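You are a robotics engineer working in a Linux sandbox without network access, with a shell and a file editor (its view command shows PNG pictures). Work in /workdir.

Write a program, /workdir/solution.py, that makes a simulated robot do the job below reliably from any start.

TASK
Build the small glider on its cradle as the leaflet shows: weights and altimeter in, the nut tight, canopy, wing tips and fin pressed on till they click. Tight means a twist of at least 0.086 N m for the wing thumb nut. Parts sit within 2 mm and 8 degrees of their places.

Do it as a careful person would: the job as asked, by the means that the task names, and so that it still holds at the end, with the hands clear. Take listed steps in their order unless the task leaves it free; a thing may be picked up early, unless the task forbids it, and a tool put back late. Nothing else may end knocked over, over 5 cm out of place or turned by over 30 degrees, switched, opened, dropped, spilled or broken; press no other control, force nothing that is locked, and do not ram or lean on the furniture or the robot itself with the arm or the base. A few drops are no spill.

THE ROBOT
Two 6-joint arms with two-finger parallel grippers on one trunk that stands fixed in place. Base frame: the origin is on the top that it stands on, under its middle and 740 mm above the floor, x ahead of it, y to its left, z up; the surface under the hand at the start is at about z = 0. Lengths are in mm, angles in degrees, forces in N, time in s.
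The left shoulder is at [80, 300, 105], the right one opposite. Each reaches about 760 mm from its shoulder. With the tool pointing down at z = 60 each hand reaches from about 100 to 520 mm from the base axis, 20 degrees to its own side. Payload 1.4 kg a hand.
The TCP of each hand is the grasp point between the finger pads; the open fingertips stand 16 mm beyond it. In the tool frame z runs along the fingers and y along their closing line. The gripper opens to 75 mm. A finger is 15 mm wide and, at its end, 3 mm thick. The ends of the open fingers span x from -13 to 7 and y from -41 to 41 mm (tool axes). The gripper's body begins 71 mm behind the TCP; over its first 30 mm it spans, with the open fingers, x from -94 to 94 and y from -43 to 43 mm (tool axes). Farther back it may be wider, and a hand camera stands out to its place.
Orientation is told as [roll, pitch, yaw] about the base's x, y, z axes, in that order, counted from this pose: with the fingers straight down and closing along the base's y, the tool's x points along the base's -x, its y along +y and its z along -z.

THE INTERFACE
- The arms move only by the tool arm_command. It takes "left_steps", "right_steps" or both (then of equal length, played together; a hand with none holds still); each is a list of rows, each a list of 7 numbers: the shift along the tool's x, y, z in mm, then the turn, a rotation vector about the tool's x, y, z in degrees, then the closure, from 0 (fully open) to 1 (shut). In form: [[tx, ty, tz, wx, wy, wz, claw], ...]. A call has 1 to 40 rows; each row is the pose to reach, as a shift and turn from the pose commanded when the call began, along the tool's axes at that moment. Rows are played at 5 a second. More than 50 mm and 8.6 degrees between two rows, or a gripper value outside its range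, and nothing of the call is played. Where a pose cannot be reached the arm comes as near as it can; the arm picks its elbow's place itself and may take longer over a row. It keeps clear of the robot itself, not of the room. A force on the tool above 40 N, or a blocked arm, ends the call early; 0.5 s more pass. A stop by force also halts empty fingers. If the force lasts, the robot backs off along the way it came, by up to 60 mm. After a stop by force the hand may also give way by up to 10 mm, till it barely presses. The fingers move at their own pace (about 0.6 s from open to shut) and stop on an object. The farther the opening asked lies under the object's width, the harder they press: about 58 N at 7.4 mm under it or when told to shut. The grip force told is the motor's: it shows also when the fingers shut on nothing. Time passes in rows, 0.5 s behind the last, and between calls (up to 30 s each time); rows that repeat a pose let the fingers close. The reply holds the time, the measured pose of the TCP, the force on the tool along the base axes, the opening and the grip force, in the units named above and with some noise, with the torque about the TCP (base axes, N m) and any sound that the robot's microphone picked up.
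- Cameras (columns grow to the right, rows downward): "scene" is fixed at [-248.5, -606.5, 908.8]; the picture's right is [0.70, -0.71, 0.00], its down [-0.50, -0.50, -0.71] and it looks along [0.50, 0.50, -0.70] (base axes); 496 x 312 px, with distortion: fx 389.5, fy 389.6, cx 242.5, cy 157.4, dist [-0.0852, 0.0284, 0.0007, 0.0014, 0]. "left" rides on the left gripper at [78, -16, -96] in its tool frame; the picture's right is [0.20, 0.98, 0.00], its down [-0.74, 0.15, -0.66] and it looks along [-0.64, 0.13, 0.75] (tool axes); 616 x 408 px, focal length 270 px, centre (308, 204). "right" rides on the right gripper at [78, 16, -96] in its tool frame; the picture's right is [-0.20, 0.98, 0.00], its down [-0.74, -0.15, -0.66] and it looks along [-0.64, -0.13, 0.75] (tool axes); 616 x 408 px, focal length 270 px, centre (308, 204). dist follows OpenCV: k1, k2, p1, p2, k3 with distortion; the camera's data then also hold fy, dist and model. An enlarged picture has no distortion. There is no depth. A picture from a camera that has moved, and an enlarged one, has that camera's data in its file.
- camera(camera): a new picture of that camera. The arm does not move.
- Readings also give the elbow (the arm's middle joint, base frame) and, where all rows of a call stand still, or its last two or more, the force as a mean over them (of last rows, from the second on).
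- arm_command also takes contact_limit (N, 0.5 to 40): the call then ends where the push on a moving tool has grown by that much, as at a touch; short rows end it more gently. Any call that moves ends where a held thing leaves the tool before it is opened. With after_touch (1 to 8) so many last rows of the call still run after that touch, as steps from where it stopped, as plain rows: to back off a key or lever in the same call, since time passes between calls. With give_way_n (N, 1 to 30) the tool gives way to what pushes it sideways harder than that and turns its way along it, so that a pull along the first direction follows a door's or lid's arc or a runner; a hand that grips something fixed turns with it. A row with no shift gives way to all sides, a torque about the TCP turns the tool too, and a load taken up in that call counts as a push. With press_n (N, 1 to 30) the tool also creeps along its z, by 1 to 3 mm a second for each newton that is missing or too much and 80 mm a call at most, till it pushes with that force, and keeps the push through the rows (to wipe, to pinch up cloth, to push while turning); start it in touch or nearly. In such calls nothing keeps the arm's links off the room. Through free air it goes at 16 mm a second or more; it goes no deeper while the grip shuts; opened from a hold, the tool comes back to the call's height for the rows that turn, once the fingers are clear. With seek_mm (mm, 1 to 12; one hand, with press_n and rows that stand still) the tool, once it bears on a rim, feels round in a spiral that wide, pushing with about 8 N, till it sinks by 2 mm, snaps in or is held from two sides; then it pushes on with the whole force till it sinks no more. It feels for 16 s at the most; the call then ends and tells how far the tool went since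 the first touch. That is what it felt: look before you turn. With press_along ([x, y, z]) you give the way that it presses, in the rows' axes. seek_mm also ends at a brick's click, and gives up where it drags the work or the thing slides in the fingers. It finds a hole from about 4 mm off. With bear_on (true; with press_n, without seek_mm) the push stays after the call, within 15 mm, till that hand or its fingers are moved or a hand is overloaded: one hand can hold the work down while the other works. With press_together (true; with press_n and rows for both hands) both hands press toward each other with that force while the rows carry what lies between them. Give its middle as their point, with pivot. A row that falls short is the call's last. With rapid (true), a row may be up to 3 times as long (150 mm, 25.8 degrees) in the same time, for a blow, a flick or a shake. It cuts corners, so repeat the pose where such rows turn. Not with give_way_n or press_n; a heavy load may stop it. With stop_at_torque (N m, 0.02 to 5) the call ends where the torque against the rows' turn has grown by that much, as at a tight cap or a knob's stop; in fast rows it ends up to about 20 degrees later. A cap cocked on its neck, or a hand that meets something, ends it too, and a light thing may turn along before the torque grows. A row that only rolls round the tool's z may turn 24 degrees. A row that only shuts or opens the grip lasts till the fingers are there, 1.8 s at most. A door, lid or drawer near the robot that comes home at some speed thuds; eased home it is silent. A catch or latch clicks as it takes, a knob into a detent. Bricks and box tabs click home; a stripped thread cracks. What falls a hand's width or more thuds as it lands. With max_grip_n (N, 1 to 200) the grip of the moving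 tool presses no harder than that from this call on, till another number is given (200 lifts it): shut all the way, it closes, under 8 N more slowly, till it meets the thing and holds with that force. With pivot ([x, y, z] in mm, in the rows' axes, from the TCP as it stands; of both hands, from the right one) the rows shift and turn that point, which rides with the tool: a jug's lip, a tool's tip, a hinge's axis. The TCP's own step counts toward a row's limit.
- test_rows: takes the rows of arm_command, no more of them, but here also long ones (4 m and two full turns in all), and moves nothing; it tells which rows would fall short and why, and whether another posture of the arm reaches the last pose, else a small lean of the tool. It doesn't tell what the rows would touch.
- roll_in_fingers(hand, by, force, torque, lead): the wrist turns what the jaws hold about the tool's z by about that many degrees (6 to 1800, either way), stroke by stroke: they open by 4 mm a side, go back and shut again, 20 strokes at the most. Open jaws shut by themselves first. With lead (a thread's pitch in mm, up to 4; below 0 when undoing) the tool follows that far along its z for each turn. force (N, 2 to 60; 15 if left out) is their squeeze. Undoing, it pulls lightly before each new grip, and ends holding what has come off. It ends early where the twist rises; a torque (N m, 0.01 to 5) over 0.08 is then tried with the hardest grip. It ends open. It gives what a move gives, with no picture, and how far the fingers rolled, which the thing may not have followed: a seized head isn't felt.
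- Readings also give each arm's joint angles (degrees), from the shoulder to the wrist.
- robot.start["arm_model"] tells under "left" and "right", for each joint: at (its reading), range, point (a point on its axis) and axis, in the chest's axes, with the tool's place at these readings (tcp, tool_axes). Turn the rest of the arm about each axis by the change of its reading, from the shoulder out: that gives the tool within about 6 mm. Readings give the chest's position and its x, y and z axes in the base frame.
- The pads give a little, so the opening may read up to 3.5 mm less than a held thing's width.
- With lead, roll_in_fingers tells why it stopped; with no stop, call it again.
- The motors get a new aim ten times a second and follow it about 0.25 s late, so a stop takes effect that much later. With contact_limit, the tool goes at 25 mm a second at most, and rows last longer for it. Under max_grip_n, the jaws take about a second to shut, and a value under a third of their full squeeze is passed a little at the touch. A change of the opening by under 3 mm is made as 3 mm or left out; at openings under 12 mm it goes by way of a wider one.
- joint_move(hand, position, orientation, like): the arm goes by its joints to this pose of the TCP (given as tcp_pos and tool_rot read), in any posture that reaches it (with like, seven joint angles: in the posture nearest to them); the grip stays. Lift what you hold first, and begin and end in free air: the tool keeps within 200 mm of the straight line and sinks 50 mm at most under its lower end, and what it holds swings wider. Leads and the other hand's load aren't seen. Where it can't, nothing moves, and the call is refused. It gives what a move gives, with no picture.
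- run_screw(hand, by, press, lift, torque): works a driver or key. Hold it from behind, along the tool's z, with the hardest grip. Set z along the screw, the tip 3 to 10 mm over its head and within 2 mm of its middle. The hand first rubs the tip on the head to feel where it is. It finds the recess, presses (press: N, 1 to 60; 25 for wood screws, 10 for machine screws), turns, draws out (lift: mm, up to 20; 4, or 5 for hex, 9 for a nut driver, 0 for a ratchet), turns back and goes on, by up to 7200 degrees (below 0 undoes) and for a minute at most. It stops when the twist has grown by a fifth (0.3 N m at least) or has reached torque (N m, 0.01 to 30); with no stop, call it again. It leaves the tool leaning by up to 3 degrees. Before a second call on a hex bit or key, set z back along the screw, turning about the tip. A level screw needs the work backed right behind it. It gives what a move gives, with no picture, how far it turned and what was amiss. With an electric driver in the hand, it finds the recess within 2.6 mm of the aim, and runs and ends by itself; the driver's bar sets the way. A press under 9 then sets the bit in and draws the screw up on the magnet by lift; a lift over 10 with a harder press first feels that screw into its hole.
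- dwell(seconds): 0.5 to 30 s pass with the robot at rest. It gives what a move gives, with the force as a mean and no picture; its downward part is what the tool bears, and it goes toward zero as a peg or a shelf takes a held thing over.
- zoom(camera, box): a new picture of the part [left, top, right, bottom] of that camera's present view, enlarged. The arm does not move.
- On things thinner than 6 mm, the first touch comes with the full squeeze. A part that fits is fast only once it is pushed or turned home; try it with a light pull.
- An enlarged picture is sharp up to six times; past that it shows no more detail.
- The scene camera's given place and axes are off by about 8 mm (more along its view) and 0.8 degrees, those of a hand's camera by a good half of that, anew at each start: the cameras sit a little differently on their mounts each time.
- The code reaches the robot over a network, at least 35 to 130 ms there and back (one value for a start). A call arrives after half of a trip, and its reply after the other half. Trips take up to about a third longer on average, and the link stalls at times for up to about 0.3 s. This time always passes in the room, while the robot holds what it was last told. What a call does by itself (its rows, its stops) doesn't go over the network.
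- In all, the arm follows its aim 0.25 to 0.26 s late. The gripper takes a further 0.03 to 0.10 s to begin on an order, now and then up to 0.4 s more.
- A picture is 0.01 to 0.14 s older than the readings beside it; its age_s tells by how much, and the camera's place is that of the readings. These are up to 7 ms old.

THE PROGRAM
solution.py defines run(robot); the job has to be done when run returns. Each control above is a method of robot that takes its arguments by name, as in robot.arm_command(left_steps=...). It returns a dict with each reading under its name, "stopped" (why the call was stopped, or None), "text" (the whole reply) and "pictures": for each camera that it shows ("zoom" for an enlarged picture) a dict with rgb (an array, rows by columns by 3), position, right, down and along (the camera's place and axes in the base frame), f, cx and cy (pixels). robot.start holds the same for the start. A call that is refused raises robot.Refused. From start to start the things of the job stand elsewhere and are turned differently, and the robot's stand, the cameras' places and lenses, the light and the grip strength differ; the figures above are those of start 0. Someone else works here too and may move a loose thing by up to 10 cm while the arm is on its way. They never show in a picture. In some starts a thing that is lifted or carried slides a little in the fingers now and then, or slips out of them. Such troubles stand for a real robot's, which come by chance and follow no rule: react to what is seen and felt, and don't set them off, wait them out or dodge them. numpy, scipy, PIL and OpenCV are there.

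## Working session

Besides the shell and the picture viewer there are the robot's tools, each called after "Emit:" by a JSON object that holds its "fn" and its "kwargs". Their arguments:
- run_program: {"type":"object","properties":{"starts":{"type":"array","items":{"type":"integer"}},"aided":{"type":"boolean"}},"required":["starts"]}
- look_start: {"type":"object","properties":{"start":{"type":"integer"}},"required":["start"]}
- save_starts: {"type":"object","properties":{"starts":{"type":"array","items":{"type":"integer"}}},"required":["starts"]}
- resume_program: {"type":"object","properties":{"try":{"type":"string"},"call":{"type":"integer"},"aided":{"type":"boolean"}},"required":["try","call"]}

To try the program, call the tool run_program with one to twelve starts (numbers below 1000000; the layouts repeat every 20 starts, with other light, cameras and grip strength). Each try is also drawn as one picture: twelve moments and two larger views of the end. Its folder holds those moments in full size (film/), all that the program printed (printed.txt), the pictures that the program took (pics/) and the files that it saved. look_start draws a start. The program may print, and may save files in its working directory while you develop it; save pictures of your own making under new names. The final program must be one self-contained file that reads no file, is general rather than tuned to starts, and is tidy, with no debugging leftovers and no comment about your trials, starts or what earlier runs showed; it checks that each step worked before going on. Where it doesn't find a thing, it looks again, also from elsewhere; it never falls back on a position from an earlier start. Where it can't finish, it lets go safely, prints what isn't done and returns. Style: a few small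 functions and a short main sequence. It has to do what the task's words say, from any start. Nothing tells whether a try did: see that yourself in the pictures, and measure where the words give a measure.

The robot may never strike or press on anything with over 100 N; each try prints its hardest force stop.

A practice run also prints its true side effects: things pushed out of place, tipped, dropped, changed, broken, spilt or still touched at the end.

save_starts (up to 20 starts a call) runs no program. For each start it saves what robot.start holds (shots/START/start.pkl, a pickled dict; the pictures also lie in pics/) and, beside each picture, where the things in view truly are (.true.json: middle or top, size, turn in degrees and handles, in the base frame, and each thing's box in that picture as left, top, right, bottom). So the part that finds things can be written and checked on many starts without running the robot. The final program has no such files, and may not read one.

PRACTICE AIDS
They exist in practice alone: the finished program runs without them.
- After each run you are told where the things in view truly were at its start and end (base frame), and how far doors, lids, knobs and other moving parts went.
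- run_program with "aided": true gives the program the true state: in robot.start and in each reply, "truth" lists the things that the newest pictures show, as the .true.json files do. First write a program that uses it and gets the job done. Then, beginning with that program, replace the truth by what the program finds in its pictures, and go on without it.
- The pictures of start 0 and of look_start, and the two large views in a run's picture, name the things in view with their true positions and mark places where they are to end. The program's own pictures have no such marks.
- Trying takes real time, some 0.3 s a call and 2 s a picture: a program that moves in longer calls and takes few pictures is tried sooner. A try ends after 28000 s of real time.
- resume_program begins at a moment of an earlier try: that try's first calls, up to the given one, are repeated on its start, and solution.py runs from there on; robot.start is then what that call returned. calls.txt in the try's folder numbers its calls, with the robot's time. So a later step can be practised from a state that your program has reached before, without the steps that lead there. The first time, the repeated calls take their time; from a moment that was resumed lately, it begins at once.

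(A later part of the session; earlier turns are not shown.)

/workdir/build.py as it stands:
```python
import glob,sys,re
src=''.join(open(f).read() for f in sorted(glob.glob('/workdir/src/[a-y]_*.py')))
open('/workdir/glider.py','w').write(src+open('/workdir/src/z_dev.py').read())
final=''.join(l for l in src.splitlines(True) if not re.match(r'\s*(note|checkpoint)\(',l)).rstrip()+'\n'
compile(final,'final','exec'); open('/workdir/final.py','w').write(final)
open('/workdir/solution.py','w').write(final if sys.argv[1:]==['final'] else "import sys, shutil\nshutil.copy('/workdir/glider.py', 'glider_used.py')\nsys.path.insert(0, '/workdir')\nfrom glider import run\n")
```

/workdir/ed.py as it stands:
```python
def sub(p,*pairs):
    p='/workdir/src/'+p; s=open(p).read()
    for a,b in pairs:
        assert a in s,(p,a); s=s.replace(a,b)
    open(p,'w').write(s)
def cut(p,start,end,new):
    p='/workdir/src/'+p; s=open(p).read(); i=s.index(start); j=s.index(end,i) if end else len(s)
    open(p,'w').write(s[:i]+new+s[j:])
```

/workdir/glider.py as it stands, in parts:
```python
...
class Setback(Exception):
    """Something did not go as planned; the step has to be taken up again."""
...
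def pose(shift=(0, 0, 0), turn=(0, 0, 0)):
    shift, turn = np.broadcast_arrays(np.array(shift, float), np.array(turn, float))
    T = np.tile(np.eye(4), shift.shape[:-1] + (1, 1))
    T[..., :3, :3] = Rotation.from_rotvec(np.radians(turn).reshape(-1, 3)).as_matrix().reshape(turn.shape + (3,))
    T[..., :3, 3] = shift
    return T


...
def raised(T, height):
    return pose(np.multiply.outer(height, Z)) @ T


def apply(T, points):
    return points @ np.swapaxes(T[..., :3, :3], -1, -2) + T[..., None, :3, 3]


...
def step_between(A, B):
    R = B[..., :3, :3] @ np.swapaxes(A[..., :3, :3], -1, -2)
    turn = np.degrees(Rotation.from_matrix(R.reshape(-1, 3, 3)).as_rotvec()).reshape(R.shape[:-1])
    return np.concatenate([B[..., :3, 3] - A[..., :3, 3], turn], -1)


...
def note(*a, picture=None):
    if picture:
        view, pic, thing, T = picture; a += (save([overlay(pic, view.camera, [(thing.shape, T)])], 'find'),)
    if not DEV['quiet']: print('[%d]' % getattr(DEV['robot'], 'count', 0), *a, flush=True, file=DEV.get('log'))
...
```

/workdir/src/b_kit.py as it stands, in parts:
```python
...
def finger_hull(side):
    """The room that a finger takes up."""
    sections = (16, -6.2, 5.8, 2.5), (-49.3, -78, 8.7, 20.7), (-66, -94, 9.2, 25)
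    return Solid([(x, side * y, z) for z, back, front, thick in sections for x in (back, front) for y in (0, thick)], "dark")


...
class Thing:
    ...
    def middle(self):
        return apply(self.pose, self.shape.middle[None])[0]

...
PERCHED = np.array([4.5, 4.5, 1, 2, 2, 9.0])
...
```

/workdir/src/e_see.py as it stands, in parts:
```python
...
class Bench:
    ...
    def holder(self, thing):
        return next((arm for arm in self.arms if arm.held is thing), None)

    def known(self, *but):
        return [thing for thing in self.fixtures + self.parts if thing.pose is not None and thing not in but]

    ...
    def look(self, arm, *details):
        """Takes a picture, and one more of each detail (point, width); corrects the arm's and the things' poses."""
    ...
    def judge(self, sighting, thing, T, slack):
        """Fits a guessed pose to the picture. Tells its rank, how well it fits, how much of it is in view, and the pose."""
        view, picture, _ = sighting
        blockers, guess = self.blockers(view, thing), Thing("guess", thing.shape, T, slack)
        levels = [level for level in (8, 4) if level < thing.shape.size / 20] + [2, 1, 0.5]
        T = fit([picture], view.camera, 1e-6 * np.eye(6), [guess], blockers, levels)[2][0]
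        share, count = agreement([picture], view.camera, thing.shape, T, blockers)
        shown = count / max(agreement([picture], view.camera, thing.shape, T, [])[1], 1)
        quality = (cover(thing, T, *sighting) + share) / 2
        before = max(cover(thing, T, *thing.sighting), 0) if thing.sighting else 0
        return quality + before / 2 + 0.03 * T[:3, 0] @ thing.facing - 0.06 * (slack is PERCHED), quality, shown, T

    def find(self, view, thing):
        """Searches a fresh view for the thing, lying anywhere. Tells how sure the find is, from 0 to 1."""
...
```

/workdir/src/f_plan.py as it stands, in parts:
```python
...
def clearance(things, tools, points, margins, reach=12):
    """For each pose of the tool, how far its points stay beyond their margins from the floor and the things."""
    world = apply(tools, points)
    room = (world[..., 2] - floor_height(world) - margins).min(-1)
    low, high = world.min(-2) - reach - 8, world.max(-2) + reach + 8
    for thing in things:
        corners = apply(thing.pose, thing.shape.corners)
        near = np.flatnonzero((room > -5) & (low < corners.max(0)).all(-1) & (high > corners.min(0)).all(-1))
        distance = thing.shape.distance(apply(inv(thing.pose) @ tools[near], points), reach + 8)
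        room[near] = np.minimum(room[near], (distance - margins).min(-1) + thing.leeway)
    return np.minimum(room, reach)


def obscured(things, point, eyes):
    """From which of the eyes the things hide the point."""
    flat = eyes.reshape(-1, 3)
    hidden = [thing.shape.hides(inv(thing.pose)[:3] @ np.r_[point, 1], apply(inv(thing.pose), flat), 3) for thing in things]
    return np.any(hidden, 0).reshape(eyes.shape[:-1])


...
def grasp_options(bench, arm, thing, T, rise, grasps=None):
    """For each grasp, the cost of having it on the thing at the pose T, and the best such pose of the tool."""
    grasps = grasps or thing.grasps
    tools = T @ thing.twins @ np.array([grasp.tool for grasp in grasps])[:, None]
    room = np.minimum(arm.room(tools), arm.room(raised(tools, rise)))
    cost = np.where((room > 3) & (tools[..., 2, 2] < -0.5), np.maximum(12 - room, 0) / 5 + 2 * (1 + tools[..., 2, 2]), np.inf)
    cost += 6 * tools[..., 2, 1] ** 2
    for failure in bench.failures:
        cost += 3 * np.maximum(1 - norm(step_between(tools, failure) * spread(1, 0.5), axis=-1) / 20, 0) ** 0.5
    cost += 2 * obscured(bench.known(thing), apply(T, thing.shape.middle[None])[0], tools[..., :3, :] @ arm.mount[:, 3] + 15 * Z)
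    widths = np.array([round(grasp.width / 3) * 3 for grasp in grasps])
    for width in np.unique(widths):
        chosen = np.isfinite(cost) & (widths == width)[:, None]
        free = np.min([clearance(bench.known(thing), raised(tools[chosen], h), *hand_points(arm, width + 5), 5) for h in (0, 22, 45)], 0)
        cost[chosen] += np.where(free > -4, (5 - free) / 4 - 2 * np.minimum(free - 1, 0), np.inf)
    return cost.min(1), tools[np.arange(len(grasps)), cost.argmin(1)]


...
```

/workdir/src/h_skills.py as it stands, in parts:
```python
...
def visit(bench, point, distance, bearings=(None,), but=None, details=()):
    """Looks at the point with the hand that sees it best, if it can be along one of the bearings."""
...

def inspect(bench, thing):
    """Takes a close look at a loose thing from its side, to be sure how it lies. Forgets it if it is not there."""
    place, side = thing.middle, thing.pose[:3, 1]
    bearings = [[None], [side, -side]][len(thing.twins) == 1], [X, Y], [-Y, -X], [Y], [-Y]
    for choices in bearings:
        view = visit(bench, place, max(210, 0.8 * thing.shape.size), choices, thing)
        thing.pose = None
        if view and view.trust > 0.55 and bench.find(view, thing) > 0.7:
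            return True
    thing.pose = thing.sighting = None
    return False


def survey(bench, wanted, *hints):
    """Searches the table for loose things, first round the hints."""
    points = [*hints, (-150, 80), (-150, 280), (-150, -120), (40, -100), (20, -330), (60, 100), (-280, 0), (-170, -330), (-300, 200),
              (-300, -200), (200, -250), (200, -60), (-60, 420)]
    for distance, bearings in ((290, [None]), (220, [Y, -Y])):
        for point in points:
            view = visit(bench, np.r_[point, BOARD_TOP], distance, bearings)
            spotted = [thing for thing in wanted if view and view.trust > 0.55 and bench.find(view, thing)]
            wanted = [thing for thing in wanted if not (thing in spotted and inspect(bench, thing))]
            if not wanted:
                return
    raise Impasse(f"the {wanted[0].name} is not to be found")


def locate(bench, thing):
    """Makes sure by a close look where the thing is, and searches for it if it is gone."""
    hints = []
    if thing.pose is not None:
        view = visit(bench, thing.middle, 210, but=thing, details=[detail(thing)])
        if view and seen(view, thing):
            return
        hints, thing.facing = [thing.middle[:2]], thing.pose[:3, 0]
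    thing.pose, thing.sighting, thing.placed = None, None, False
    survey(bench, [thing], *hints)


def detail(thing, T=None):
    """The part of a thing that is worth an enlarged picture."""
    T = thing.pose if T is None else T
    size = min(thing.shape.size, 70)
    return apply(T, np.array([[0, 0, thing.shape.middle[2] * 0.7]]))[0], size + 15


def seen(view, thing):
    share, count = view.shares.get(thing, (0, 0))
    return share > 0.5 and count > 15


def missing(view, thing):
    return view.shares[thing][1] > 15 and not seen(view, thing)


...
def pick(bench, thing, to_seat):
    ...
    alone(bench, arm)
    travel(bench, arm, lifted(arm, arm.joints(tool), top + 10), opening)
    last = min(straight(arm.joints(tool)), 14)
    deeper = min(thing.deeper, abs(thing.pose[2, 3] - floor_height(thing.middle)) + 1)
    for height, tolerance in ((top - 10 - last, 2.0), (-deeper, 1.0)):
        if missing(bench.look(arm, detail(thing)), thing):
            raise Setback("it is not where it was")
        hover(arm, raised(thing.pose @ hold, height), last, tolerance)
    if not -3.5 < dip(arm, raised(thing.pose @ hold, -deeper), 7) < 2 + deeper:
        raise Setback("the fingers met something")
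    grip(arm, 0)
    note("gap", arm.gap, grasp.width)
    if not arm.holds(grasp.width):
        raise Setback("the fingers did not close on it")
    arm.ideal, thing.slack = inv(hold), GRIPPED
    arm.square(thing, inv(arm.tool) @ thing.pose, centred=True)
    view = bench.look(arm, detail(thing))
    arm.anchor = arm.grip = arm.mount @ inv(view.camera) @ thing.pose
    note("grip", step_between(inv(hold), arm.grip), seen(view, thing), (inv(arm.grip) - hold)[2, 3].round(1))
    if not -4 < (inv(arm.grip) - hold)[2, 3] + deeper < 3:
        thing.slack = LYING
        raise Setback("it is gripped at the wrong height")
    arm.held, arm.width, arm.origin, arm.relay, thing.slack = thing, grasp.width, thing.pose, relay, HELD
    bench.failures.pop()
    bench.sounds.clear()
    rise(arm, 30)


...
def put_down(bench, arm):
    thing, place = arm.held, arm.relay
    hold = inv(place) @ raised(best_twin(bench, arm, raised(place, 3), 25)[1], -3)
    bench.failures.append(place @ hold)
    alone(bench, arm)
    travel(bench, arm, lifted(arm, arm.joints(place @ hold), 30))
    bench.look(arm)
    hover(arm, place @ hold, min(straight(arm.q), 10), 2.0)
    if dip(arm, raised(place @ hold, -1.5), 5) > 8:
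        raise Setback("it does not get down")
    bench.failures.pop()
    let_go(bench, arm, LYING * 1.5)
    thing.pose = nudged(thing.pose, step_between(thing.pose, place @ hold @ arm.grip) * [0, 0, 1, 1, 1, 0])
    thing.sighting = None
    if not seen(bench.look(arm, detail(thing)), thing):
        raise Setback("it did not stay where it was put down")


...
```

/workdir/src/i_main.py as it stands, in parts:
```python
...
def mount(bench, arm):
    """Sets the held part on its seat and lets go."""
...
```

```bash
cd /workdir && cat src/i_main.py src/z_dev.py; cat lg.py ov.py tplan.py
```

```text
# ----------------------------------------------------------------------------------------------------------- the job

def mount(bench, arm):
    """Sets the held part on its seat and lets go."""
    thing = arm.held
    insert(bench, arm)
    let_go(bench, arm, SEATED)
    thing.pose, thing.placed = raised(thing.goal, thing.proud), True
    if thing.overhangs:
        withdraw(bench, bench.other(arm))
    if not seen(bench.look(arm, detail(thing)), thing) and not arm.clicked:
        locate(bench, thing)


def finish(bench, thing):
    """Checks that a placed part sits on its seat, and makes it fast."""
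    off = step_between(raised(thing.goal, thing.proud), thing.pose)
    note('seated', off, bench.arms[0].clicked)
    if not (thing.button and bench.arms[0].clicked):
        if norm(off[:2]) > 3 or off[2] > (7 if thing.button else 4):
            thing.placed = False
            raise Setback("it does not sit in its place")
        if thing.button:
            push_home(bench, thing)
        elif thing is bench.nut:
            tighten(bench, thing)
    thing.pose, thing.slack, thing.done = thing.goal, MOUNTED, True


def recover(bench, thing):
    """Frees the hands after a setback, and finds out where the part is now."""
    for arm in bench.arms:
        if arm.held and (arm.clicked or not arm.holds(arm.width)):
            thing.pose, thing.slack, thing.placed, arm.held = arm.tool @ arm.grip, SEATED, arm.clicked, None
        if arm.tool[2, 3] < 150:
            withdraw(bench, arm)
    for arm in sorted(bench.arms, key=lambda arm: arm.held is not None):
        if not arm.held:
            park(bench, arm)
        with suppress(bench.robot.Refused):
            arm.jump(arm.aim)
        arm.lead = np.zeros(6)
    if not bench.holder(thing):
        locate(bench, thing)
    elif bench.holder(thing).relay is not None:
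        choose_relay(bench, bench.holder(thing))


def advance(bench, thing, to_seat):
    """Takes the next step with a part."""
    arm = bench.holder(thing)
    if thing.placed:
        finish(bench, thing)
    elif not arm:
        pick(bench, thing, to_seat)
    elif arm.relay is None:
        mount(bench, arm)
    else:
        put_down(bench, arm)


def pursue(bench, thing, reached, to_seat=True):
    """Works on a part till the aim is reached, and takes the work up again after setbacks."""
    upset, setbacks = False, 0
    for step in range(40):
        if reached():
            return
        try:
            if upset:
                recover(bench, thing)
            upset = False
            advance(bench, thing, to_seat)
            checkpoint(bench, 'p%d_%d%s' % (bench.parts.index(thing), step, '' if to_seat else 'x'))
        except (Setback, bench.robot.Refused) as trouble:
            print(f"{thing.name}: {trouble}")
            note("SETBACK", thing.name, trouble)
            upset, setbacks = True, setbacks + 1
            if setbacks > 7:
                break
    raise Impasse(f"giving up on the {thing.name}")


def clear_of_wing(bench, thing):
    """Whether a loose thing can still be grasped once the wing is on."""
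    above = apply(inv(bench.wing.goal), thing.middle[None] + 60 * Z)
    return not bench.holder(thing) and bench.wing.shape.distance(above, 60)[0] > 40


def leave(bench):
    """Puts down what is still held, and takes the hands away."""
    for arm in bench.arms:
        try:
            if arm.held:
                withdraw(bench, arm)
                choose_relay(bench, arm)
                put_down(bench, arm)
            park(bench, arm)
        except (Setback, bench.robot.Refused) as trouble:
            print(f"{arm.side} hand: {trouble}")


def run(robot):
    bench = Bench(robot)
    try:
        get_ready(bench)
        for thing in bench.parts:
            if thing is bench.wing:
                pursue(bench, bench.nut, lambda: clear_of_wing(bench, bench.nut), to_seat=False)
            pursue(bench, thing, lambda: thing.done)
    except (Impasse, Setback, robot.Refused) as trouble:
        print(trouble)
    leave(bench)
    missing = [thing.name for thing in bench.parts if not thing.done]
    print("Not done: " + ", ".join(missing) if missing else "The glider is built.")


# DEV
import os, pickle, time
np.set_printoptions(linewidth=200, suppress=True, precision=2)
DEV = dict(n=0, dir='dbg', quiet=False, robot=None)
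def overlay(picture, camera, items, hand=()):
    im = (255 * (picture.rgb / 255.) ** 0.75).astype(np.uint8)
    items = list(items) + [(a, b) for a, b, _ in hand]
    for i, (sh, T) in enumerate(items):
        for u in visible_edges(picture, camera, sh, T, [(a, b, 0) for j, (a, b) in enumerate(items) if j != i], 4)['uv']:
            x, y = np.rint(u).astype(int); im[y, x] = (255, 0, 255)
    return im[::-1, ::-1]
def save(ims, tag):
    os.makedirs(DEV['dir'], exist_ok=True); DEV['n'] += 1
    cv2.imwrite('%s/%03d.jpg' % (DEV['dir'], DEV['n']), np.hstack(ims)[..., ::-1], [cv2.IMWRITE_JPEG_QUALITY, 93]); return '#%d' % DEV['n']
def note(*a, picture=None):
    if picture:
        view, pic, thing, T = picture; a += (save([overlay(pic, view.camera, [(thing.shape, T)])], 'find'),)
    if not DEV['quiet']: print('[%d]' % getattr(DEV['robot'], 'count', 0), *a, flush=True, file=DEV.get('log'))
_look = Bench.look
def look(self, arm, *details):
    before = arm.tool; grip = arm.grip
    v = _look(self, arm, *details)
    tag = save([overlay(p, v.camera, [(t.shape, t.pose) for t in self.known()], v.hand) for p in v.pictures], 'look')
    note(' look', tag, arm.side[0], 'trust %.2f' % v.trust, step_between(before, arm.tool).round(1), ' '.join('%s:%.2f/%d' % (t.name[:5], s, n) for t, (s, n) in v.shares.items() if n > 15 and (s < 0.7 or t is arm.held)),
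         ('grip ' + str(step_between(grip, arm.grip).round(1))) if arm.held else '')
    return v
Bench.look = look
class Recorder:
    def __init__(s, robot):
        s.robot, s.start, s.Refused, s.count = robot, robot.start, robot.Refused, 0
        s.file = open('rec.pkl', 'wb'); pickle.dump(robot.start, s.file)
    def __getattr__(s, name):
        def call(**kw):
            r = getattr(s.robot, name)(**kw); s.count += 1
            small = dict(r, pictures={k: dict(p, rgb=cv2.imencode('.jpg', p['rgb'], [cv2.IMWRITE_JPEG_QUALITY, 92])[1]) for k, p in (r.get('pictures') or {}).items() if name in ('camera', 'zoom')})
            pickle.dump((name, kw, small), s.file); s.file.flush()
            extra = {k: v for k, v in r.items() if not k.startswith(('left', 'right', 'chest')) and k not in ('text', 'clock', 'pictures', 'truth', 'moving', 'stops so far') and v}
            if extra or 'out of reach' in r['text']: note('REPLY', name, extra, [l for l in r['text'].split('\n') if not l.startswith(('left', 'right', 'chest', 'clock'))])
            return r
        return call
_run = run
def run(robot):
    global Bench, get_ready, clear_of_wing
    DEV['robot'] = robot = Recorder(robot); t = time.time(); DEV['log'] = open('log.txt', 'w')
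    spec = open('/workdir/resume.txt').read().split()
    if spec:
        bench = resume(robot, *spec[:2]); original = Bench
        class Maker:
            def __call__(s, robot): globals()['Bench'] = original; return bench
        Bench, get_ready = Maker(), lambda bench: None
        if bench.wing.placed or bench.holder(bench.wing): clear_of_wing = lambda *a: True
        exec(' '.join(spec[2:]), globals(), dict(bench=bench))
    try: _run(robot)
    finally: print('real %.0f s, cpu %.0f s' % (time.time() - t, time.process_time()))

def checkpoint(bench, name):
    robots = [bench.robot]; bench.robot = None
    for a in bench.arms: a.robot = None; a.reply = None
    kept = [t.sighting for t in bench.parts]
    for t in bench.parts: t.sighting = None
    pickle.dump((bench, DEV['robot'].count, DEV['n']), open('cp_%s.pkl' % name, 'wb'))
    for t, k in zip(bench.parts, kept): t.sighting = k
    bench.robot = robots[0]
    for a in bench.arms: a.robot = robots[0]
    note('CHECKPOINT', name)
def restore(robot, path):
    bench, count, n = pickle.load(open(path, 'rb')); bench.robot = robot; robot.count = count; DEV['n'] = n
    for a in bench.arms:
        a.robot = robot
        if 'left_tcp_pos' in robot.start:
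            q = a.q; a.take_in(robot.start); assert norm(q - a.q) < 1.5, 'wrong moment'
    return bench
def refresh(bench):
    fixtures, parts = make_kit()
    for old, new in zip(bench.fixtures[:3] + bench.parts, fixtures + parts):
        for k, v in vars(new).items():
            if k not in ('pose', 'slack', 'carrier', 'sighting', 'done', 'placed', 'heading') or k not in vars(old): setattr(old, k, v)
    bench.canopy, bench.wing, bench.nut = (bench.parts[k] for k in (3, 4, 6))
    if not hasattr(bench, 'failures'): bench.failures = []
    for a in bench.arms: a.haven = getattr(a, 'haven', a.q)
    return bench
def resume(robot, run, name):
    import glob
    return refresh(restore(robot, glob.glob('/workdir/runs/%s*/cp_%s.pkl' % (run, name))[0]))
if os.path.exists('/workdir/exp.py'): exec(open('/workdir/exp.py').read())
# lg.py RUN [regex to keep] [from call] [to call]
import sys,glob,re
d=sorted(glob.glob('/workdir/runs/%s*'%sys.argv[1]))[-1]
pat=sys.argv[2] if len(sys.argv)>2 and sys.argv[2] else r'^\[\d+\] \S'
lo=int(sys.argv[3]) if len(sys.argv)>3 else 0; hi=int(sys.argv[4]) if len(sys.argv)>4 else 10**9
out=[]
for l in open(d+'/log.txt'):
    m=re.match(r'\[(\d+)\]',l)
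    if m and not re.search(r"REPLY \w+ {'stops so far",l) and lo<=int(m[1])<=hi and re.search(pat,l) and all(w not in l or w in pat for w in ('travel','find ')): out.append(re.sub(r' +',' ',l.rstrip()).replace('[ ','[')[:150])
print('\n'.join(out[:50])+('\n... %d more'%(len(out)-50) if len(out)>50 else ''))
# ov.py RUNPREFIX : one-line overview per try
import sys,glob,re
for d in sorted(glob.glob('/workdir/runs/%s*'%sys.argv[1])):
    print(d.split('/')[-1]); out=[]
    for l in open(d+'/log.txt'):
        m=re.match(r'\[(\d+)\] (plan|insert|SETBACK|REPLY|CHECKPOINT survey)(.*)',l)
        if not m: continue
        t=m[3].split()
        if m[2]=='plan': out.append('\n  %s %s c%s>%s'%(m[1],t[0][:5],t[-6],t[-1]))
        elif m[2]=='insert': out.append('in(%s)'%','.join('%.1f'%float(v) for v in m[3].strip(' []').split()[:3]))
        elif m[2]=='SETBACK': out.append('!![%s]%s'%(m[1],m[3]))
        elif m[2]=='REPLY': out.append('<%s>'%(' '.join(re.findall(r"'(?:heard|stopped)': '([^']*)'",l)) or 'short')[:40])
    print(' '.join(out)[:2500])
from glider import *
import json,sys,time
def setup(s):
    st=pickle.load(open(f'shots/{s}/start.pkl','rb'))
    class R: start=st
    b=Bench(R); th={}
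    for c in ['scene','left','right']:
        for t in json.load(open(f'shots/{s}/pics/000_{c}.true.json'))['things']: th[(t['name'],tuple(t['centre']))]=t
    th=list(th.values()); F=np.array([t for t in th if 'fusel' in t['name']][0]['centre'])*[1,1,0]
    for a in b.arms: a.calibration=Calibration(np.r_[a.base[:3,3]-F,0,0,0],spread(1,1))
    W=[t for t in th if 'weight' in t['name']]
    for p in b.parts:
        if p.pose is None:
            t=(W.pop() if W else None) if 'weight' in p.name else ([t for t in th if p.name in t['name']] or [None])[0]
            if t: p.pose=p.lying(p.rests[1 if t['tilt'] else 0],np.array(t['centre'])-F,t['yaw']+90)
    return b,F
if __name__=='__main__':
  DEV['quiet']=True
  for s in map(int,sys.argv[1:]):
    b,F=setup(s); out=[]; t0=time.time()
    for p in b.parts:
        txt=''
        for leg in range(4 if p.pose is not None else 0):
            try: arm,g,T,place=plan_carry(b,p,True)
            except Setback as e: txt+='FAIL'; break
            txt+='%s%d'%(arm.side[0],round(np.degrees(np.arccos(min(1,abs(T[2,2]))))))
            if place is None: break
            p.pose=place; txt+='>(%d,%d,%d%s)'%(*p.middle[:2],np.degrees(np.arctan2(place[1,0],place[0,0])),'' if place[2,2]**2>.9 else 'L')
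        p.pose=p.goal; out.append(p.name[:4]+':'+txt)
    print(s,F[:2],' '.join(out),'%.0fs'%(time.time()-t0),flush=True)
```

```bash
cd /workdir && ls runs | tail -12 && d=$(ls -d runs/043*62* | tail -1) && ls $d | head -30 && head -5 $d/calls.txt && grep -n -E "altim|SETBACK|plan" $d/log.txt | cut -c1-170 | head -50; cat runs/043*/printed.txt | grep real
```

```text
041_start22
041_start26
041_start45
041_start53
042_start37
042_start42
042_start46
042_start65
043_start34
043_start57
043_start62
043_start85
calls.txt
cp_in0.pkl
cp_in1.pkl
cp_in2.pkl
cp_p0_0.pkl
cp_p0_1.pkl
cp_p0_2.pkl
cp_p1_0.pkl
cp_p1_1.pkl
cp_p1_2.pkl
cp_p2_0.pkl
cp_p2_1.pkl
cp_p2_10.pkl
cp_p2_11.pkl
cp_p2_13.pkl
cp_p2_14.pkl
cp_p2_16.pkl
cp_p2_17.pkl
cp_p2_19.pkl
cp_p2_2.pkl
cp_p2_20.pkl
cp_p2_22.pkl
cp_p2_23.pkl
cp_p2_4.pkl
cp_p2_5.pkl
cp_p2_7.pkl
cp_p2_8.pkl
cp_ready.pkl
cp_survey.pkl
dbg
1 1.6 s arm_command
2 2.8 s joint_move
3 2.8 s camera
4 4.4 s dwell
5 4.5 s camera
9:[17] find altimeter [[0.84, 0.84, 1.0], [0.79, 0.79, 1.0], [0.25, 0.25, 1.0]] flipped 0.25 [  0.2 144.8   8.8  -0.1  -0.1  38.6] #5
16:[26] find altimeter [[1.27, 0.9, 1.0], [1.27, 0.88, 1.0], [0.24, 0.16, 1.0]] flipped 0.24 [ -8.8 137.2  19.7 -33.4  85.4  33. ] #10
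36:[49] plan front weight 11.3 2.0 4.8 4.4 2.3 0
85:[104] plan rear weight 2.3 0.0 0.0 2.3 2.3 0
116:[140]  look #36 r trust 0.95 [-0.2 -0.3 -0.1  0.   0.1 -0. ] altim:0.68/27 grip [0. 0. 0. 0. 0. 0.]
123:[146] plan altimeter 22.0 12.4 2.6 0.5 2.4 1
153:[184]  look #42 r trust 0.80 [-1.   0.6 -0.2 -0.1  0.1  0.2] altim:0.59/203 
155:[184] plan altimeter 2.6 0.0 0.2 2.4 2.4 0
160:[193]  look #44 r trust 0.82 [ 0.2 -0.3 -0.6  0.   0.  -0.2] altim:0.68/250 
174:[207]  look #46 r trust 0.95 [-0.1  0.6  0.  -0.   0.   0.1] altim:0.95/93 grip [ 0.1 -0.1  0.1  0.   0.  -0.1]
181:[216]  look #47 r trust 0.96 [ 0.2 -0.3  0.2  0.   0.  -0. ] altim:0.94/90 grip [-0.  0. -0. -0. -0. -0.]
194:[229]  look #48 r trust 0.96 [ 0.1  0.   1.1  0.1 -0.1  0. ] altim:0.97/92 grip [ 0.1 -0.1  0.1  0.1  0.3  0. ]
197:[234]  look #49 r trust 0.95 [ 0.1 -0.1 -0.8 -0.1  0.1 -0.1] altim:0.96/93 grip [-0.1  0.  -0.1 -0.1 -0.2 -0. ]
202:[242]  look #52 r trust 0.95 [ 0.2  0.1  0.3  0.  -0.  -0. ] altim:0.97/94 grip [ 0.  -0.1  0.1  0.   0.   0. ]
208:[249]  look #53 r trust 0.96 [-0.3  0.  -0.3  0.  -0.   0.1] altim:0.96/90 grip [-0.   0.1 -0.  -0.1 -0.  -0. ]
211:[253]  look #54 r trust 0.96 [ 0.3 -0.3  0.3 -0.   0.  -0. ] altim:0.95/90 grip [-0.   0.1 -0.1 -0.1 -0.1  0. ]
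224:[266]  look #55 r trust 0.97 [-0.2  0.9  1.   0.2 -0.1  0.1] altim:0.96/64 grip [ 0.1 -0.2  0.1  0.2  0.3  0. ]
227:[271]  look #56 r trust 0.95 [-0.4 -0.1 -0.8 -0.1  0.1  0. ] altim:0.97/92 grip [-0.   0.  -0.  -0.  -0.1 -0. ]
232:[277]  look #57 r trust 0.96 [ 0.2 -0.3 -0.4 -0.1  0.1 -0.1] altim:0.96/89 grip [-0.   0.1  0.  -0.   0.  -0. ]
244:[289]  look #58 r trust 0.97 [ 0.2  0.   0.8  0.1 -0.2  0. ] altim:0.96/64 grip [ 0.  -0.1  0.   0.1  0.1  0. ]
247:[294]  look #59 r trust 0.95 [-0.1  0.  -0.6 -0.1  0.1  0.1] altim:0.95/93 grip [-0.1  0.1 -0.1 -0.1 -0.1 -0. ]
251:[299]  look #60 r trust 0.95 [-0.2  0.4 -0.1 -0.  -0.1  0.2] altim:0.96/89 grip [-0.   0.1 -0.  -0.  -0.  -0. ]
263:[311]  look #61 r trust 0.96 [ 0.1  0.1  0.9  0.1 -0.1 -0. ] altim:0.97/89 grip [ 0.  -0.2  0.   0.1 -0.   0. ]
266:[316]  look #62 r trust 0.95 [ 0.4 -1.  -0.9 -0.2  0.1 -0.1] altim:0.95/91 grip [-0.1  0.2 -0.1 -0.1 -0.1  0. ]
271:[322]  look #63 r trust 0.96 [-0.4  0.4 -0.1  0.   0.   0.1] altim:0.96/89 grip [ 0.1 -0.1  0.2  0.1  0.2 -0. ]
278:[331]  look #64 r trust 0.95 [-0.4  0.7  0.2  0.  -0.   0.1] altim:0.96/89 grip [-0.   0.  -0.  -0.1 -0.1  0. ]
284:[338]  look #65 r trust 0.95 [ 0.5 -0.7  0.1  0.   0.  -0.1] altim:0.97/89 grip [-0. -0. -0.  0.  0. -0.]
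298:[352]  look #66 r trust 0.96 [ 0.3 -0.1  0.7  0.  -0.1 -0. ] altim:0.97/64 grip [ 0.1 -0.1  0.   0.1  0.2  0. ]
301:[357]  look #67 r trust 0.95 [ 0.4 -0.2 -0.9 -0.1  0.1 -0.1] altim:0.97/92 grip [-0.   0.  -0.  -0.1 -0.2 -0. ]
306:[363]  look #68 r trust 0.95 [-0.6  0.3  0.2 -0.  -0.   0. ] altim:0.95/88 grip [-0.1  0.2 -0.1 -0.1 -0.1 -0. ]
319:[376]  look #69 r trust 0.96 [-0.2  0.7  1.   0.1 -0.1  0.2] altim:0.96/61 grip [ 0.  -0.2  0.   0.1  0.   0. ]
322:[378] SETBACK altimeter it does not go in
324:[385]  look #70 r trust 0.91 [ 0.6 -0.6 -1.  -0.1  0.1 -0.2] altim:0.95/19 grip [-0.1 -0.  -0.2 -0.  -0.  -0. ]
335:[398] plan altimeter 2.6 0.0 0.2 2.4 2.4 0
352:[418]  look #75 r trust 0.95 [-0.   0.  -0.2 -0.1 -0.   0.1] altim:0.95/95 grip [ 0.1 -0.1  0.1  0.  -0.  -0.2]
355:[422]  look #76 r trust 0.95 [-0.1 -0.1  0.1  0.1  0.1  0.1] altim:0.93/91 grip [ 0.   0.   0.1 -0.  -0.   0. ]
366:[432]  look #77 r trust 0.96 [ 0.3 -0.   0.9  0.1 -0.1 -0. ] altim:1.00/40 grip [-0. -0. -0.  0. -0. -0.]
369:[437]  look #78 r trust 0.95 [-0.2 -0.2 -0.7 -0.1  0.1 -0.1] altim:0.95/94 grip [ 0. -0. -0. -0.  0.  0.]
374:[445]  look #81 r trust 0.95 [ 0.4  0.3  0.6  0.1 -0.1 -0. ] altim:0.94/99 grip [-0.  -0.  -0.  -0.1 -0.2  0. ]
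377:[449]  look #82 r trust 0.96 [-0.2  0.  -0.  -0.   0.1  0.1] altim:0.95/97 grip [ 0.1 -0.   0.1  0.1  0.2 -0. ]
389:[461]  look #83 r trust 0.96 [ 0.2 -0.   0.8  0.  -0.1 -0. ] altim:0.92/69 grip [-0.  -0.  -0.1  0.  -0.1  0. ]
392:[466]  look #84 r trust 0.95 [ 0.2 -0.8 -0.9 -0.   0.1 -0.2] altim:0.94/99 grip [-0.   0.1 -0.  -0.   0.  -0. ]
399:[474]  look #85 r trust 0.96 [-0.2  0.5  0.2 -0.  -0.   0.2] altim:0.96/97 grip [ 0.  -0.   0.1 -0.   0.   0. ]
405:[481]  look #86 r trust 0.97 [-0.2  0.2 -0.   0.1  0.1 -0.1] altim:0.94/96 grip [-0.   0.  -0.1  0.   0.1 -0. ]
412:[490]  look #87 r trust 0.95 [ 0.1 -0.1  0.2 -0.1 -0.1  0. ] altim:0.95/96 grip [ 0.  -0.   0.1 -0.1 -0.1 -0. ]
428:[506]  look #88 r trust 0.96 [-0.   0.3  0.7  0.2 -0.1  0. ] altim:0.94/99 grip [ 0.  -0.   0.   0.1  0.2  0. ]
431:[511]  look #89 r trust 0.95 [-0.3  0.2 -0.6 -0.2  0.1  0.1] altim:0.95/99 grip [-0.   0.  -0.1 -0.1 -0.2 -0. ]
435:[516]  look #90 r trust 0.95 [ 0.4 -0.3  0.1  0.   0.  -0.1] altim:0.95/96 grip [-0.   0.1 -0.  -0.1 -0.1  0. ]
439:[521]  look #91 r trust 0.95 [-0.   0.2  0.2  0.1  0.   0. ] altim:0.94/96 grip [ 0.  -0.1  0.1  0.1  0.1 -0. ]
451:[533]  look #92 r trust 0.96 [ 0.1 -0.1  0.8  0.  -0.1  0. ] altim:0.90/69 grip [-0.  -0.1 -0.1  0.  -0.1  0. ]
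real 1468 s, cpu 104 s
real 1819 s, cpu 99 s
real 3335 s, cpu 150 s
real 2147 s, cpu 98 s
```

```bash
cd /workdir && cp -r src old/src_043 && cat > e.py <<'EOF'
from ed import *
sub('f_plan.py',
("""    cost += 2 * obscured(bench.known(thing), apply(T, thing.shape.middle[None])[0], tools[..., :3, :] @ arm.mount[:, 3] + 15 * Z)
""","""    if norm((T - thing.goal)[:2, 3]) > 10:
        cost += 2 * obscured(bench.known(thing), apply(T, thing.shape.middle[None])[0], tools[..., :3, :] @ arm.mount[:, 3] + 15 * Z)
"""),
("np.where(free > -4, (5 - free) / 4 - 2 * np.minimum(free - 1, 0), np.inf)","np.where(free > -5, (5 - free) / 4 - 2 * np.minimum(free - 1, 0), np.inf)"),
("np.flatnonzero((room > -5) &","np.flatnonzero((room > -7) &"))
sub('e_see.py',
("        return quality + before / 2 + 0.03 * T[:3, 0] @ thing.facing - 0.06 * (slack is PERCHED), quality, shown, T",
 "        likely = 0.03 * T[:3, 0] @ thing.facing + 0.04 * (abs(T[2, 2]) > 0.9) - 0.06 * (slack is PERCHED)\n        return quality + before / 2 + likely, quality, shown, T"))
cut('h_skills.py','def inspect','def survey','''def inspect(bench, thing):
    """Takes a close look at a loose thing from its side, to be sure how it lies. Forgets it if it is not there."""
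    place, side = np.minimum(thing.middle, [np.inf, np.inf, 40]), thing.pose[:3, 1]
    bearings = [side, -side] if len(thing.twins) < 8 else [None], [X, Y], [-Y, -X], [Y], [-Y]
    for choices in bearings:
        view = visit(bench, place, max(210, 0.8 * thing.shape.size), choices, thing)
        thing.pose = None
        if view and view.trust > 0.55 and bench.find(view, thing) > 0.7:
            return True
    thing.pose = thing.sighting = None
    return False


''')
cut('h_skills.py','def locate','def detail','''def locate(bench, thing):
    """Makes sure by a close look where the thing is, and searches for it if it is gone."""
    last, seat = thing.pose, raised(thing.goal, thing.proud)
    if last is None:
        return survey(bench, [thing])
    view = visit(bench, thing.middle, 210, but=thing, details=[detail(thing)])
    if view and not seen(view, thing) and norm((seat - last)[:2, 3]) < 15:
        thing.pose = seat
        view = bench.look(view.arm, detail(thing))
    if not (view and lies_so(view, thing)):
        thing.pose, thing.facing, thing.sighting, thing.placed = None, last[:3, 0], None, False
        if not (view and view.trust > 0.55 and bench.find(view, thing) and inspect(bench, thing)):
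            survey(bench, [thing], last[:2, 3])


''')
sub('h_skills.py',
('''def missing(view, thing):''','''def lies_so(view, thing):
    """Whether it is seen; and clearly so, if it could also lie another way up."""
    return seen(view, thing) and (view.shares[thing][0] > 0.7 or len(thing.rests) == 1 or thing.middle[2] > 45)


def sits(thing):
    """Whether a part lies on its seat, as far as it does before it is made fast."""
    off = step_between(raised(thing.goal, thing.proud), thing.pose)
    return norm(off[:2]) < 3 and off[2] < (7 if thing.button else 4)


def missing(view, thing):'''),
("    if not seen(bench.look(arm, detail(thing)), thing):\n        raise Setback(\"it did not stay","    if not lies_so(bench.look(arm, detail(thing)), thing):\n        raise Setback(\"it did not stay"),
("-deeper), 7) < 2 + deeper:","-deeper), 7) < 2.6 + deeper:"),
("    if not -4 < (inv(arm.grip) - hold)[2, 3] + deeper < 3:","    if not -4 - deeper < (inv(arm.grip) - hold)[2, 3] < 3 - deeper / 5:"))
sub('i_main.py',
("""    off = step_between(raised(thing.goal, thing.proud), thing.pose)
    note('seated', off, bench.arms[0].clicked)
""","""    note('seated', step_between(raised(thing.goal, thing.proud), thing.pose), bench.arms[0].clicked)
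"""),
("        if norm(off[:2]) > 3 or off[2] > (7 if thing.button else 4):\n","        if not sits(thing):\n"),
("""    for arm in bench.arms:
        if arm.held and (arm.clicked or""","""    held = bench.holder(thing)
    for arm in bench.arms:
        if arm.held and (arm.clicked or"""),
("""        locate(bench, thing)
    elif bench.holder(thing).relay""","""        locate(bench, thing)
        thing.placed |= bool(held) and sits(thing)
    elif bench.holder(thing).relay"""))
sub('b_kit.py',("sections = (16, -6.2, 5.8, 2.5), (-49.3, -78, 8.7, 20.7), (-66, -94, 9.2, 25)","sections = (16, -7, 6.2, 2.8), (-49.3, -78, 10.5, 20.7), (-66, -94, 11, 25)"))
EOF
python e.py && python build.py && time python tplan.py 0 2 3 4 5 7 8 9 10 11 12 15 16 18 19 2>&1 | cut -c1-260
```

```text
0 [363. -50.] fron:l5 rear:r0 alti:l10 cano:r0 wing:r10 wash:r10 nut:r10 gree:l5 red :r0 tail:r40 fin:r0>(-140,105,-19)r30 11s
2 [ 413. -100.] fron:r30 rear:r0 alti:l15 cano:l25 wing:r10 wash:r10 nut:r15 gree:l10 red :r0 tail:r45 fin:r30 14s
3 [ 413. -100.] fron: rear: alti:r20 cano:l25 wing:r10 wash:r10 nut:l30 gree:l10 red :r0 tail:r45 fin:r30 7s
4 [ 413. -100.] fron: rear: alti:l25 cano:r20 wing:r10 wash:r10 nut:r15 gree:l10 red :r0 tail:r45 fin:r30 3s
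5 [413.   0.] fron:l5 rear: alti:l10 cano:l5>(-140,105,40)l10 wing:r20 wash:l15 nut:l40 gree:l0 red :r0 tail:l0>(-170,90,-100)r30 fin:r45 15s
7 [363. -50.] fron: rear: alti:l15 cano:l10 wing:r10 wash:r10 nut:r10 gree:l5 red :r0 tail:r40 fin:r0>(-140,105,-19)r30 8s
8 [413.   0.] fron: rear: alti:l10 cano:l25 wing:r20 wash:l15 nut:r10 gree:l0 red :r0 tail:l0>(-170,90,-100)r30 fin:r45 12s
9 [ 413. -100.] fron: rear: alti:r15 cano:l20 wing:r10 wash:r10 nut:r5 gree:l10 red :r0 tail:r45 fin:r30 4s
10 [ 413. -150.] fron:r0 rear:r0 alti:r20 cano:l20 wing:r0 wash:r5 nut: gree:l15 red :r0 tail:r35 fin:r30 4s
11 [ 413. -100.] fron: rear: alti:l30 cano:l10 wing:r10 wash:r10 nut:r10 gree:l10 red :r0 tail:r45 fin:r30 4s
12 [ 413. -100.] fron: rear: alti:l25 cano:r20 wing:r10 wash:r10 nut:r10 gree:l10 red :r0 tail:r45 fin:r30 4s
15 [ 413. -150.] fron: rear: alti:r20 cano:r5 wing:r0 wash:r5 nut: gree:l15 red :r0 tail:r35 fin:r30 1s
16 [ 363. -100.] fron:r0 rear:r0 alti:l20 cano:r0 wing:r5 wash:r5 nut:r5 gree:l5 red :r0 tail:r30 fin:r0>(-140,105,0)r25 9s
18 [363. -50.] fron:r0 rear: alti:l10 cano:l10 wing:r10 wash:r10 nut:l15 gree:l5 red :r0 tail:r40 fin:r0>(-140,105,-19)r30 9s
19 [363. -50.] fron:l5 rear: alti:l50 cano:r10 wing:r10 wash:r10 nut:r10 gree:l5 red :r0 tail:r40 fin:r0>(-140,105,-19)r30 9s
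real	1m55.557s
user	2m20.501s
sys	0m1.371s
```

```bash
cd /workdir && cat > e.py <<'EOF'
from ed import *
sub('h_skills.py',("[2, 3] < 3 - deeper / 5:","[2, 3] < 2.8:"))
EOF
python e.py && python build.py && cat resume.txt
```

```text
(no output)
```

Emit:
{"fn": "run_program", "kwargs": {"starts": [82,23,28,39]}}

```text
start 82: the program ran to its end; ended at 1246 s after 794 calls; force stops 0; side effects: none; picture: runs/044_start82/film.png
truly, at the start (base frame, mm): altimeter middle [412.0, 45.0, 22.0], turned 135.0 degrees; yellow wing middle [493.0, -365.0, 29.0], turned -90.0 degrees; black wing washer middle [278.0, -210.0, 22.0], turned -90.0 degrees; tailplane middle [473.0, 120.0, 25.0], turned -90.0 degrees; teal canopy middle [379.0, 121.0, 20.0], turned -50.0 degrees; wing thumb nut middle [561.0, -372.0, 16.0], turned -152.0 degrees; green wing tip middle [348.0, 272.0, 38.0], turned -90.0 degrees; red wing tip middle [348.0, -487.0, 38.0], turned -90.0 degrees; white fuselage middle [413.0, -100.0, 65.0], turned -90.0 degrees; small glider leaflet middle [639.0, 215.0, 142.0], turned -90.0 degrees; glider rigging board middle [473.0, -70.0, 37.0], turned -90.0 degrees; red terry cloth middle [327.0, -697.0, 20.0], its own corners [[317.0, -671.0, 3.0], [431.0, -672.0, 3.0], [440.0, -700.0, 3.0], [245.0, -630.0, 3.0]], 26% lying open; orange t-shirt middle [572.0, -690.0, 35.0], its own corners (two of the hem, then the upper outer ends) [[491.0, -685.0, 2.0], [567.0, -667.0, 1.0], [588.0, -788.0, 1.0], [511.0, -617.0, 3.0]], the middle of its top edge [664.0, -743.0, 2.0], 17% lying open
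truly, at the end (base frame, mm): yellow wing middle [373.0, -101.0, 80.0], turned -90.0 degrees; black wing washer middle [379.0, -100.0, 84.0], turned -106.0 degrees; tailplane middle [569.0, -100.0, 63.0], turned -90.0 degrees; teal canopy middle [301.0, -100.0, 63.0], turned -90.0 degrees; wing thumb nut middle [380.0, -100.0, 93.0], turned 80.0 degrees; green wing tip middle [373.0, 109.0, 97.0], turned -90.0 degrees; red wing tip middle [374.0, -310.0, 97.0], turned -90.0 degrees; orange fin middle [571.0, -100.0, 98.0], turned -90.0 degrees; white fuselage middle [414.0, -100.0, 65.0], turned -90.0 degrees; red terry cloth middle [327.0, -697.0, 20.0], its own corners [[317.0, -671.0, 3.0], [431.0, -672.0, 3.0], [440.0, -700.0, 3.0], [245.0, -630.0, 3.0]], 26% lying open; glider rigging board middle [473.0, -70.0, 37.0], turned -90.0 degrees; small glider leaflet middle [639.0, 215.0, 142.0], turned -90.0 degrees
The glider is built.
real 2114 s, cpu 57 s

start 23: the program ran to its end; ended at 1252 s after 847 calls; force stops 0; side effects: none; picture: runs/044_start23/film.png
truly, at the start (base frame, mm): altimeter middle [284.0, 134.0, 22.0], turned -151.0 degrees; yellow wing middle [493.0, -365.0, 29.0], turned -90.0 degrees; black wing washer middle [278.0, -210.0, 22.0], turned -90.0 degrees; tailplane middle [473.0, 120.0, 25.0], turned -90.0 degrees; teal canopy middle [372.0, 123.0, 20.0], turned -166.0 degrees; wing thumb nut middle [424.0, -64.0, 16.0], turned -101.0 degrees; green wing tip middle [348.0, 272.0, 38.0], turned -90.0 degrees; red wing tip middle [348.0, -487.0, 38.0], turned -90.0 degrees; white fuselage middle [413.0, -100.0, 65.0], turned -90.0 degrees; small glider leaflet middle [639.0, 215.0, 142.0], turned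 -90.0 degrees; glider rigging board middle [473.0, -70.0, 37.0], turned -90.0 degrees; red terry cloth middle [327.0, -697.0, 20.0], its own corners [[317.0, -671.0, 3.0], [431.0, -672.0, 3.0], [440.0, -700.0, 3.0], [245.0, -630.0, 3.0]], 26% lying open; orange t-shirt middle [572.0, -690.0, 35.0], its own corners (two of the hem, then the upper outer ends) [[491.0, -685.0, 2.0], [567.0, -667.0, 1.0], [588.0, -788.0, 1.0], [511.0, -617.0, 3.0]], the middle of its top edge [664.0, -743.0, 2.0], 17% lying open
truly, at the end (base frame, mm): yellow wing middle [373.0, -100.0, 80.0], turned -90.0 degrees; black wing washer middle [380.0, -100.0, 84.0], turned -74.0 degrees; tailplane middle [569.0, -101.0, 63.0], turned -90.0 degrees; teal canopy middle [301.0, -100.0, 63.0], turned -90.0 degrees; wing thumb nut middle [380.0, -100.0, 93.0], turned -132.0 degrees; green wing tip middle [373.0, 109.0, 97.0], turned -90.0 degrees; red wing tip middle [373.0, -310.0, 97.0], turned -90.0 degrees; orange fin middle [571.0, -100.0, 98.0], turned -90.0 degrees; white fuselage middle [414.0, -100.0, 65.0], turned -90.0 degrees; red terry cloth middle [327.0, -697.0, 20.0], its own corners [[317.0, -671.0, 3.0], [431.0, -672.0, 3.0], [440.0, -700.0, 3.0], [245.0, -630.0, 3.0]], 26% lying open; glider rigging board middle [473.0, -70.0, 37.0], turned -90.0 degrees; small glider leaflet middle [639.0, 215.0, 142.0], turned -90.0 degrees
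The glider is built.
real 2146 s, cpu 55 s

start 28: the program ran to its end; ended at 1444 s after 961 calls; force stops 0; side effects: none; picture: runs/044_start28/film.png
truly, at the start (base frame, mm): brass nose weight middle [195.0, 216.0, 13.0], turned 25.0 degrees; brass nose weight middle [226.0, 167.0, 22.0], turned 10.0 degrees; altimeter middle [385.0, 96.0, 22.0], turned 96.0 degrees; yellow wing middle [493.0, -265.0, 29.0], turned -90.0 degrees; tailplane middle [473.0, 220.0, 25.0], turned -90.0 degrees; teal canopy middle [333.0, 218.0, 20.0], turned 175.0 degrees; wing thumb nut middle [407.0, -153.0, 16.0], turned -60.0 degrees; green wing tip middle [348.0, 372.0, 38.0], turned -90.0 degrees; red wing tip middle [348.0, -387.0, 38.0], turned -90.0 degrees; orange fin middle [281.0, -270.0, 53.0], turned -90.0 degrees; small glider leaflet middle [639.0, 315.0, 142.0], turned -90.0 degrees; glider rigging board middle [473.0, 30.0, 37.0], turned -90.0 degrees; white fuselage middle [413.0, 0.0, 65.0], turned -90.0 degrees; red terry cloth middle [327.0, -597.0, 20.0], its own corners [[317.0, -571.0, 3.0], [431.0, -572.0, 3.0], [440.0, -600.0, 3.0], [245.0, -530.0, 3.0]], 26% lying open; orange t-shirt middle [572.0, -590.0, 35.0], its own corners (two of the hem, then the upper outer ends) [[491.0, -585.0, 2.0], [567.0, -567.0, 1.0], [588.0, -688.0, 1.0], [511.0, -517.0, 3.0]], the middle of its top edge [664.0, -643.0, 2.0], 17% lying open
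truly, at the end (base frame, mm): yellow wing middle [374.0, 0.0, 80.0], turned -90.0 degrees; black wing washer middle [379.0, 0.0, 84.0], turned -14.0 degrees; tailplane middle [569.0, 0.0, 63.0], turned -90.0 degrees; teal canopy middle [301.0, 0.0, 63.0], turned -90.0 degrees; wing thumb nut middle [380.0, 0.0, 93.0], turned -74.0 degrees; green wing tip middle [374.0, 210.0, 97.0], turned -90.0 degrees; red wing tip middle [374.0, -210.0, 97.0], turned -90.0 degrees; orange fin middle [571.0, 0.0, 98.0], turned -90.0 degrees; red terry cloth middle [327.0, -597.0, 20.0], its own corners [[317.0, -571.0, 3.0], [431.0, -572.0, 3.0], [440.0, -600.0, 3.0], [245.0, -530.0, 3.0]], 26% lying open; small glider leaflet middle [639.0, 315.0, 142.0], turned -90.0 degrees; white fuselage middle [414.0, 0.0, 65.0], turned -90.0 degrees; orange t-shirt middle [572.0, -590.0, 35.0], its own corners (two of the hem, then the upper outer ends) [[491.0, -585.0, 2.0], [567.0, -567.0, 1.0], [588.0, -688.0, 1.0], [511.0, -517.0, 3.0]], the middle of its top edge [664.0, -643.0, 2.0], 17% lying open; glider rigging board middle [473.0, 30.0, 37.0], turned -90.0 degrees; grey sock middle [261.0, -770.0, 29.0], its own corners (two of the hem, then the upper outer ends) [[235.0, -806.0, 5.0], [290.0, -754.0, 9.0], [248.0, -735.0, 10.0], [293.0, -729.0, 10.0]], the middle of its top edge [259.0, -809.0, 35.0], 21% lying open
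canopy: it is not where it was
fin: stopped in row 4 (right hand): the arm was blocked; the commanded pose is now the measured one
The glider is built.
real 2359 s, cpu 63 s

start 39: the program ran to its end; ended at 1238 s after 790 calls; force stops 0; side effects: none; picture: runs/044_start39/film.png
truly, at the start (base frame, mm): brass nose weight middle [159.0, 202.0, 22.0], turned -103.0 degrees; altimeter middle [289.0, 131.0, 22.0], turned 12.0 degrees; yellow wing middle [443.0, -315.0, 29.0], turned -90.0 degrees; black wing washer middle [228.0, -160.0, 22.0], turned -90.0 degrees; tailplane middle [423.0, 170.0, 25.0], turned -90.0 degrees; teal canopy middle [311.0, 40.0, 20.0], turned -3.0 degrees; wing thumb nut middle [359.0, -468.0, 16.0], turned 85.0 degrees; green wing tip middle [298.0, 322.0, 38.0], turned -90.0 degrees; red wing tip middle [298.0, -437.0, 38.0], turned -90.0 degrees; orange fin middle [231.0, -320.0, 53.0], turned -90.0 degrees; small glider leaflet middle [589.0, 265.0, 142.0], turned -90.0 degrees; white fuselage middle [363.0, -50.0, 65.0], turned -90.0 degrees; glider rigging board middle [423.0, -20.0, 37.0], turned -90.0 degrees; orange t-shirt middle [522.0, -640.0, 35.0], its own corners (two of the hem, then the upper outer ends) [[441.0, -635.0, 2.0], [517.0, -617.0, 1.0], [538.0, -738.0, 1.0], [461.0, -567.0, 3.0]], the middle of its top edge [614.0, -693.0, 2.0], 17% lying open; red terry cloth middle [277.0, -647.0, 20.0], its own corners [[267.0, -621.0, 3.0], [381.0, -622.0, 3.0], [390.0, -650.0, 3.0], [195.0, -580.0, 3.0]], 26% lying open
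truly, at the end (base frame, mm): yellow wing middle [323.0, -51.0, 80.0], turned -90.0 degrees; black wing washer middle [329.0, -51.0, 84.0], turned 121.0 degrees; tailplane middle [519.0, -50.0, 63.0], turned -90.0 degrees; teal canopy middle [250.0, -50.0, 63.0], turned -90.0 degrees; wing thumb nut middle [329.0, -50.0, 93.0], turned -123.0 degrees; green wing tip middle [323.0, 159.0, 97.0], turned -90.0 degrees; red wing tip middle [323.0, -260.0, 97.0], turned -90.0 degrees; orange fin middle [521.0, -50.0, 98.0], turned -90.0 degrees; white fuselage middle [363.0, -50.0, 65.0], turned -90.0 degrees; red terry cloth middle [277.0, -647.0, 20.0], its own corners [[267.0, -621.0, 3.0], [381.0, -622.0, 3.0], [390.0, -650.0, 3.0], [195.0, -580.0, 3.0]], 26% lying open; small glider leaflet middle [589.0, 265.0, 142.0], turned -90.0 degrees; glider rigging board middle [423.0, -20.0, 37.0], turned -90.0 degrees; orange t-shirt middle [522.0, -640.0, 35.0], its own corners (two of the hem, then the upper outer ends) [[441.0, -635.0, 2.0], [517.0, -617.0, 1.0], [538.0, -738.0, 1.0], [461.0, -567.0, 3.0]], the middle of its top edge [614.0, -693.0, 2.0], 17% lying open
The glider is built.
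real 2134 s, cpu 53 s
```

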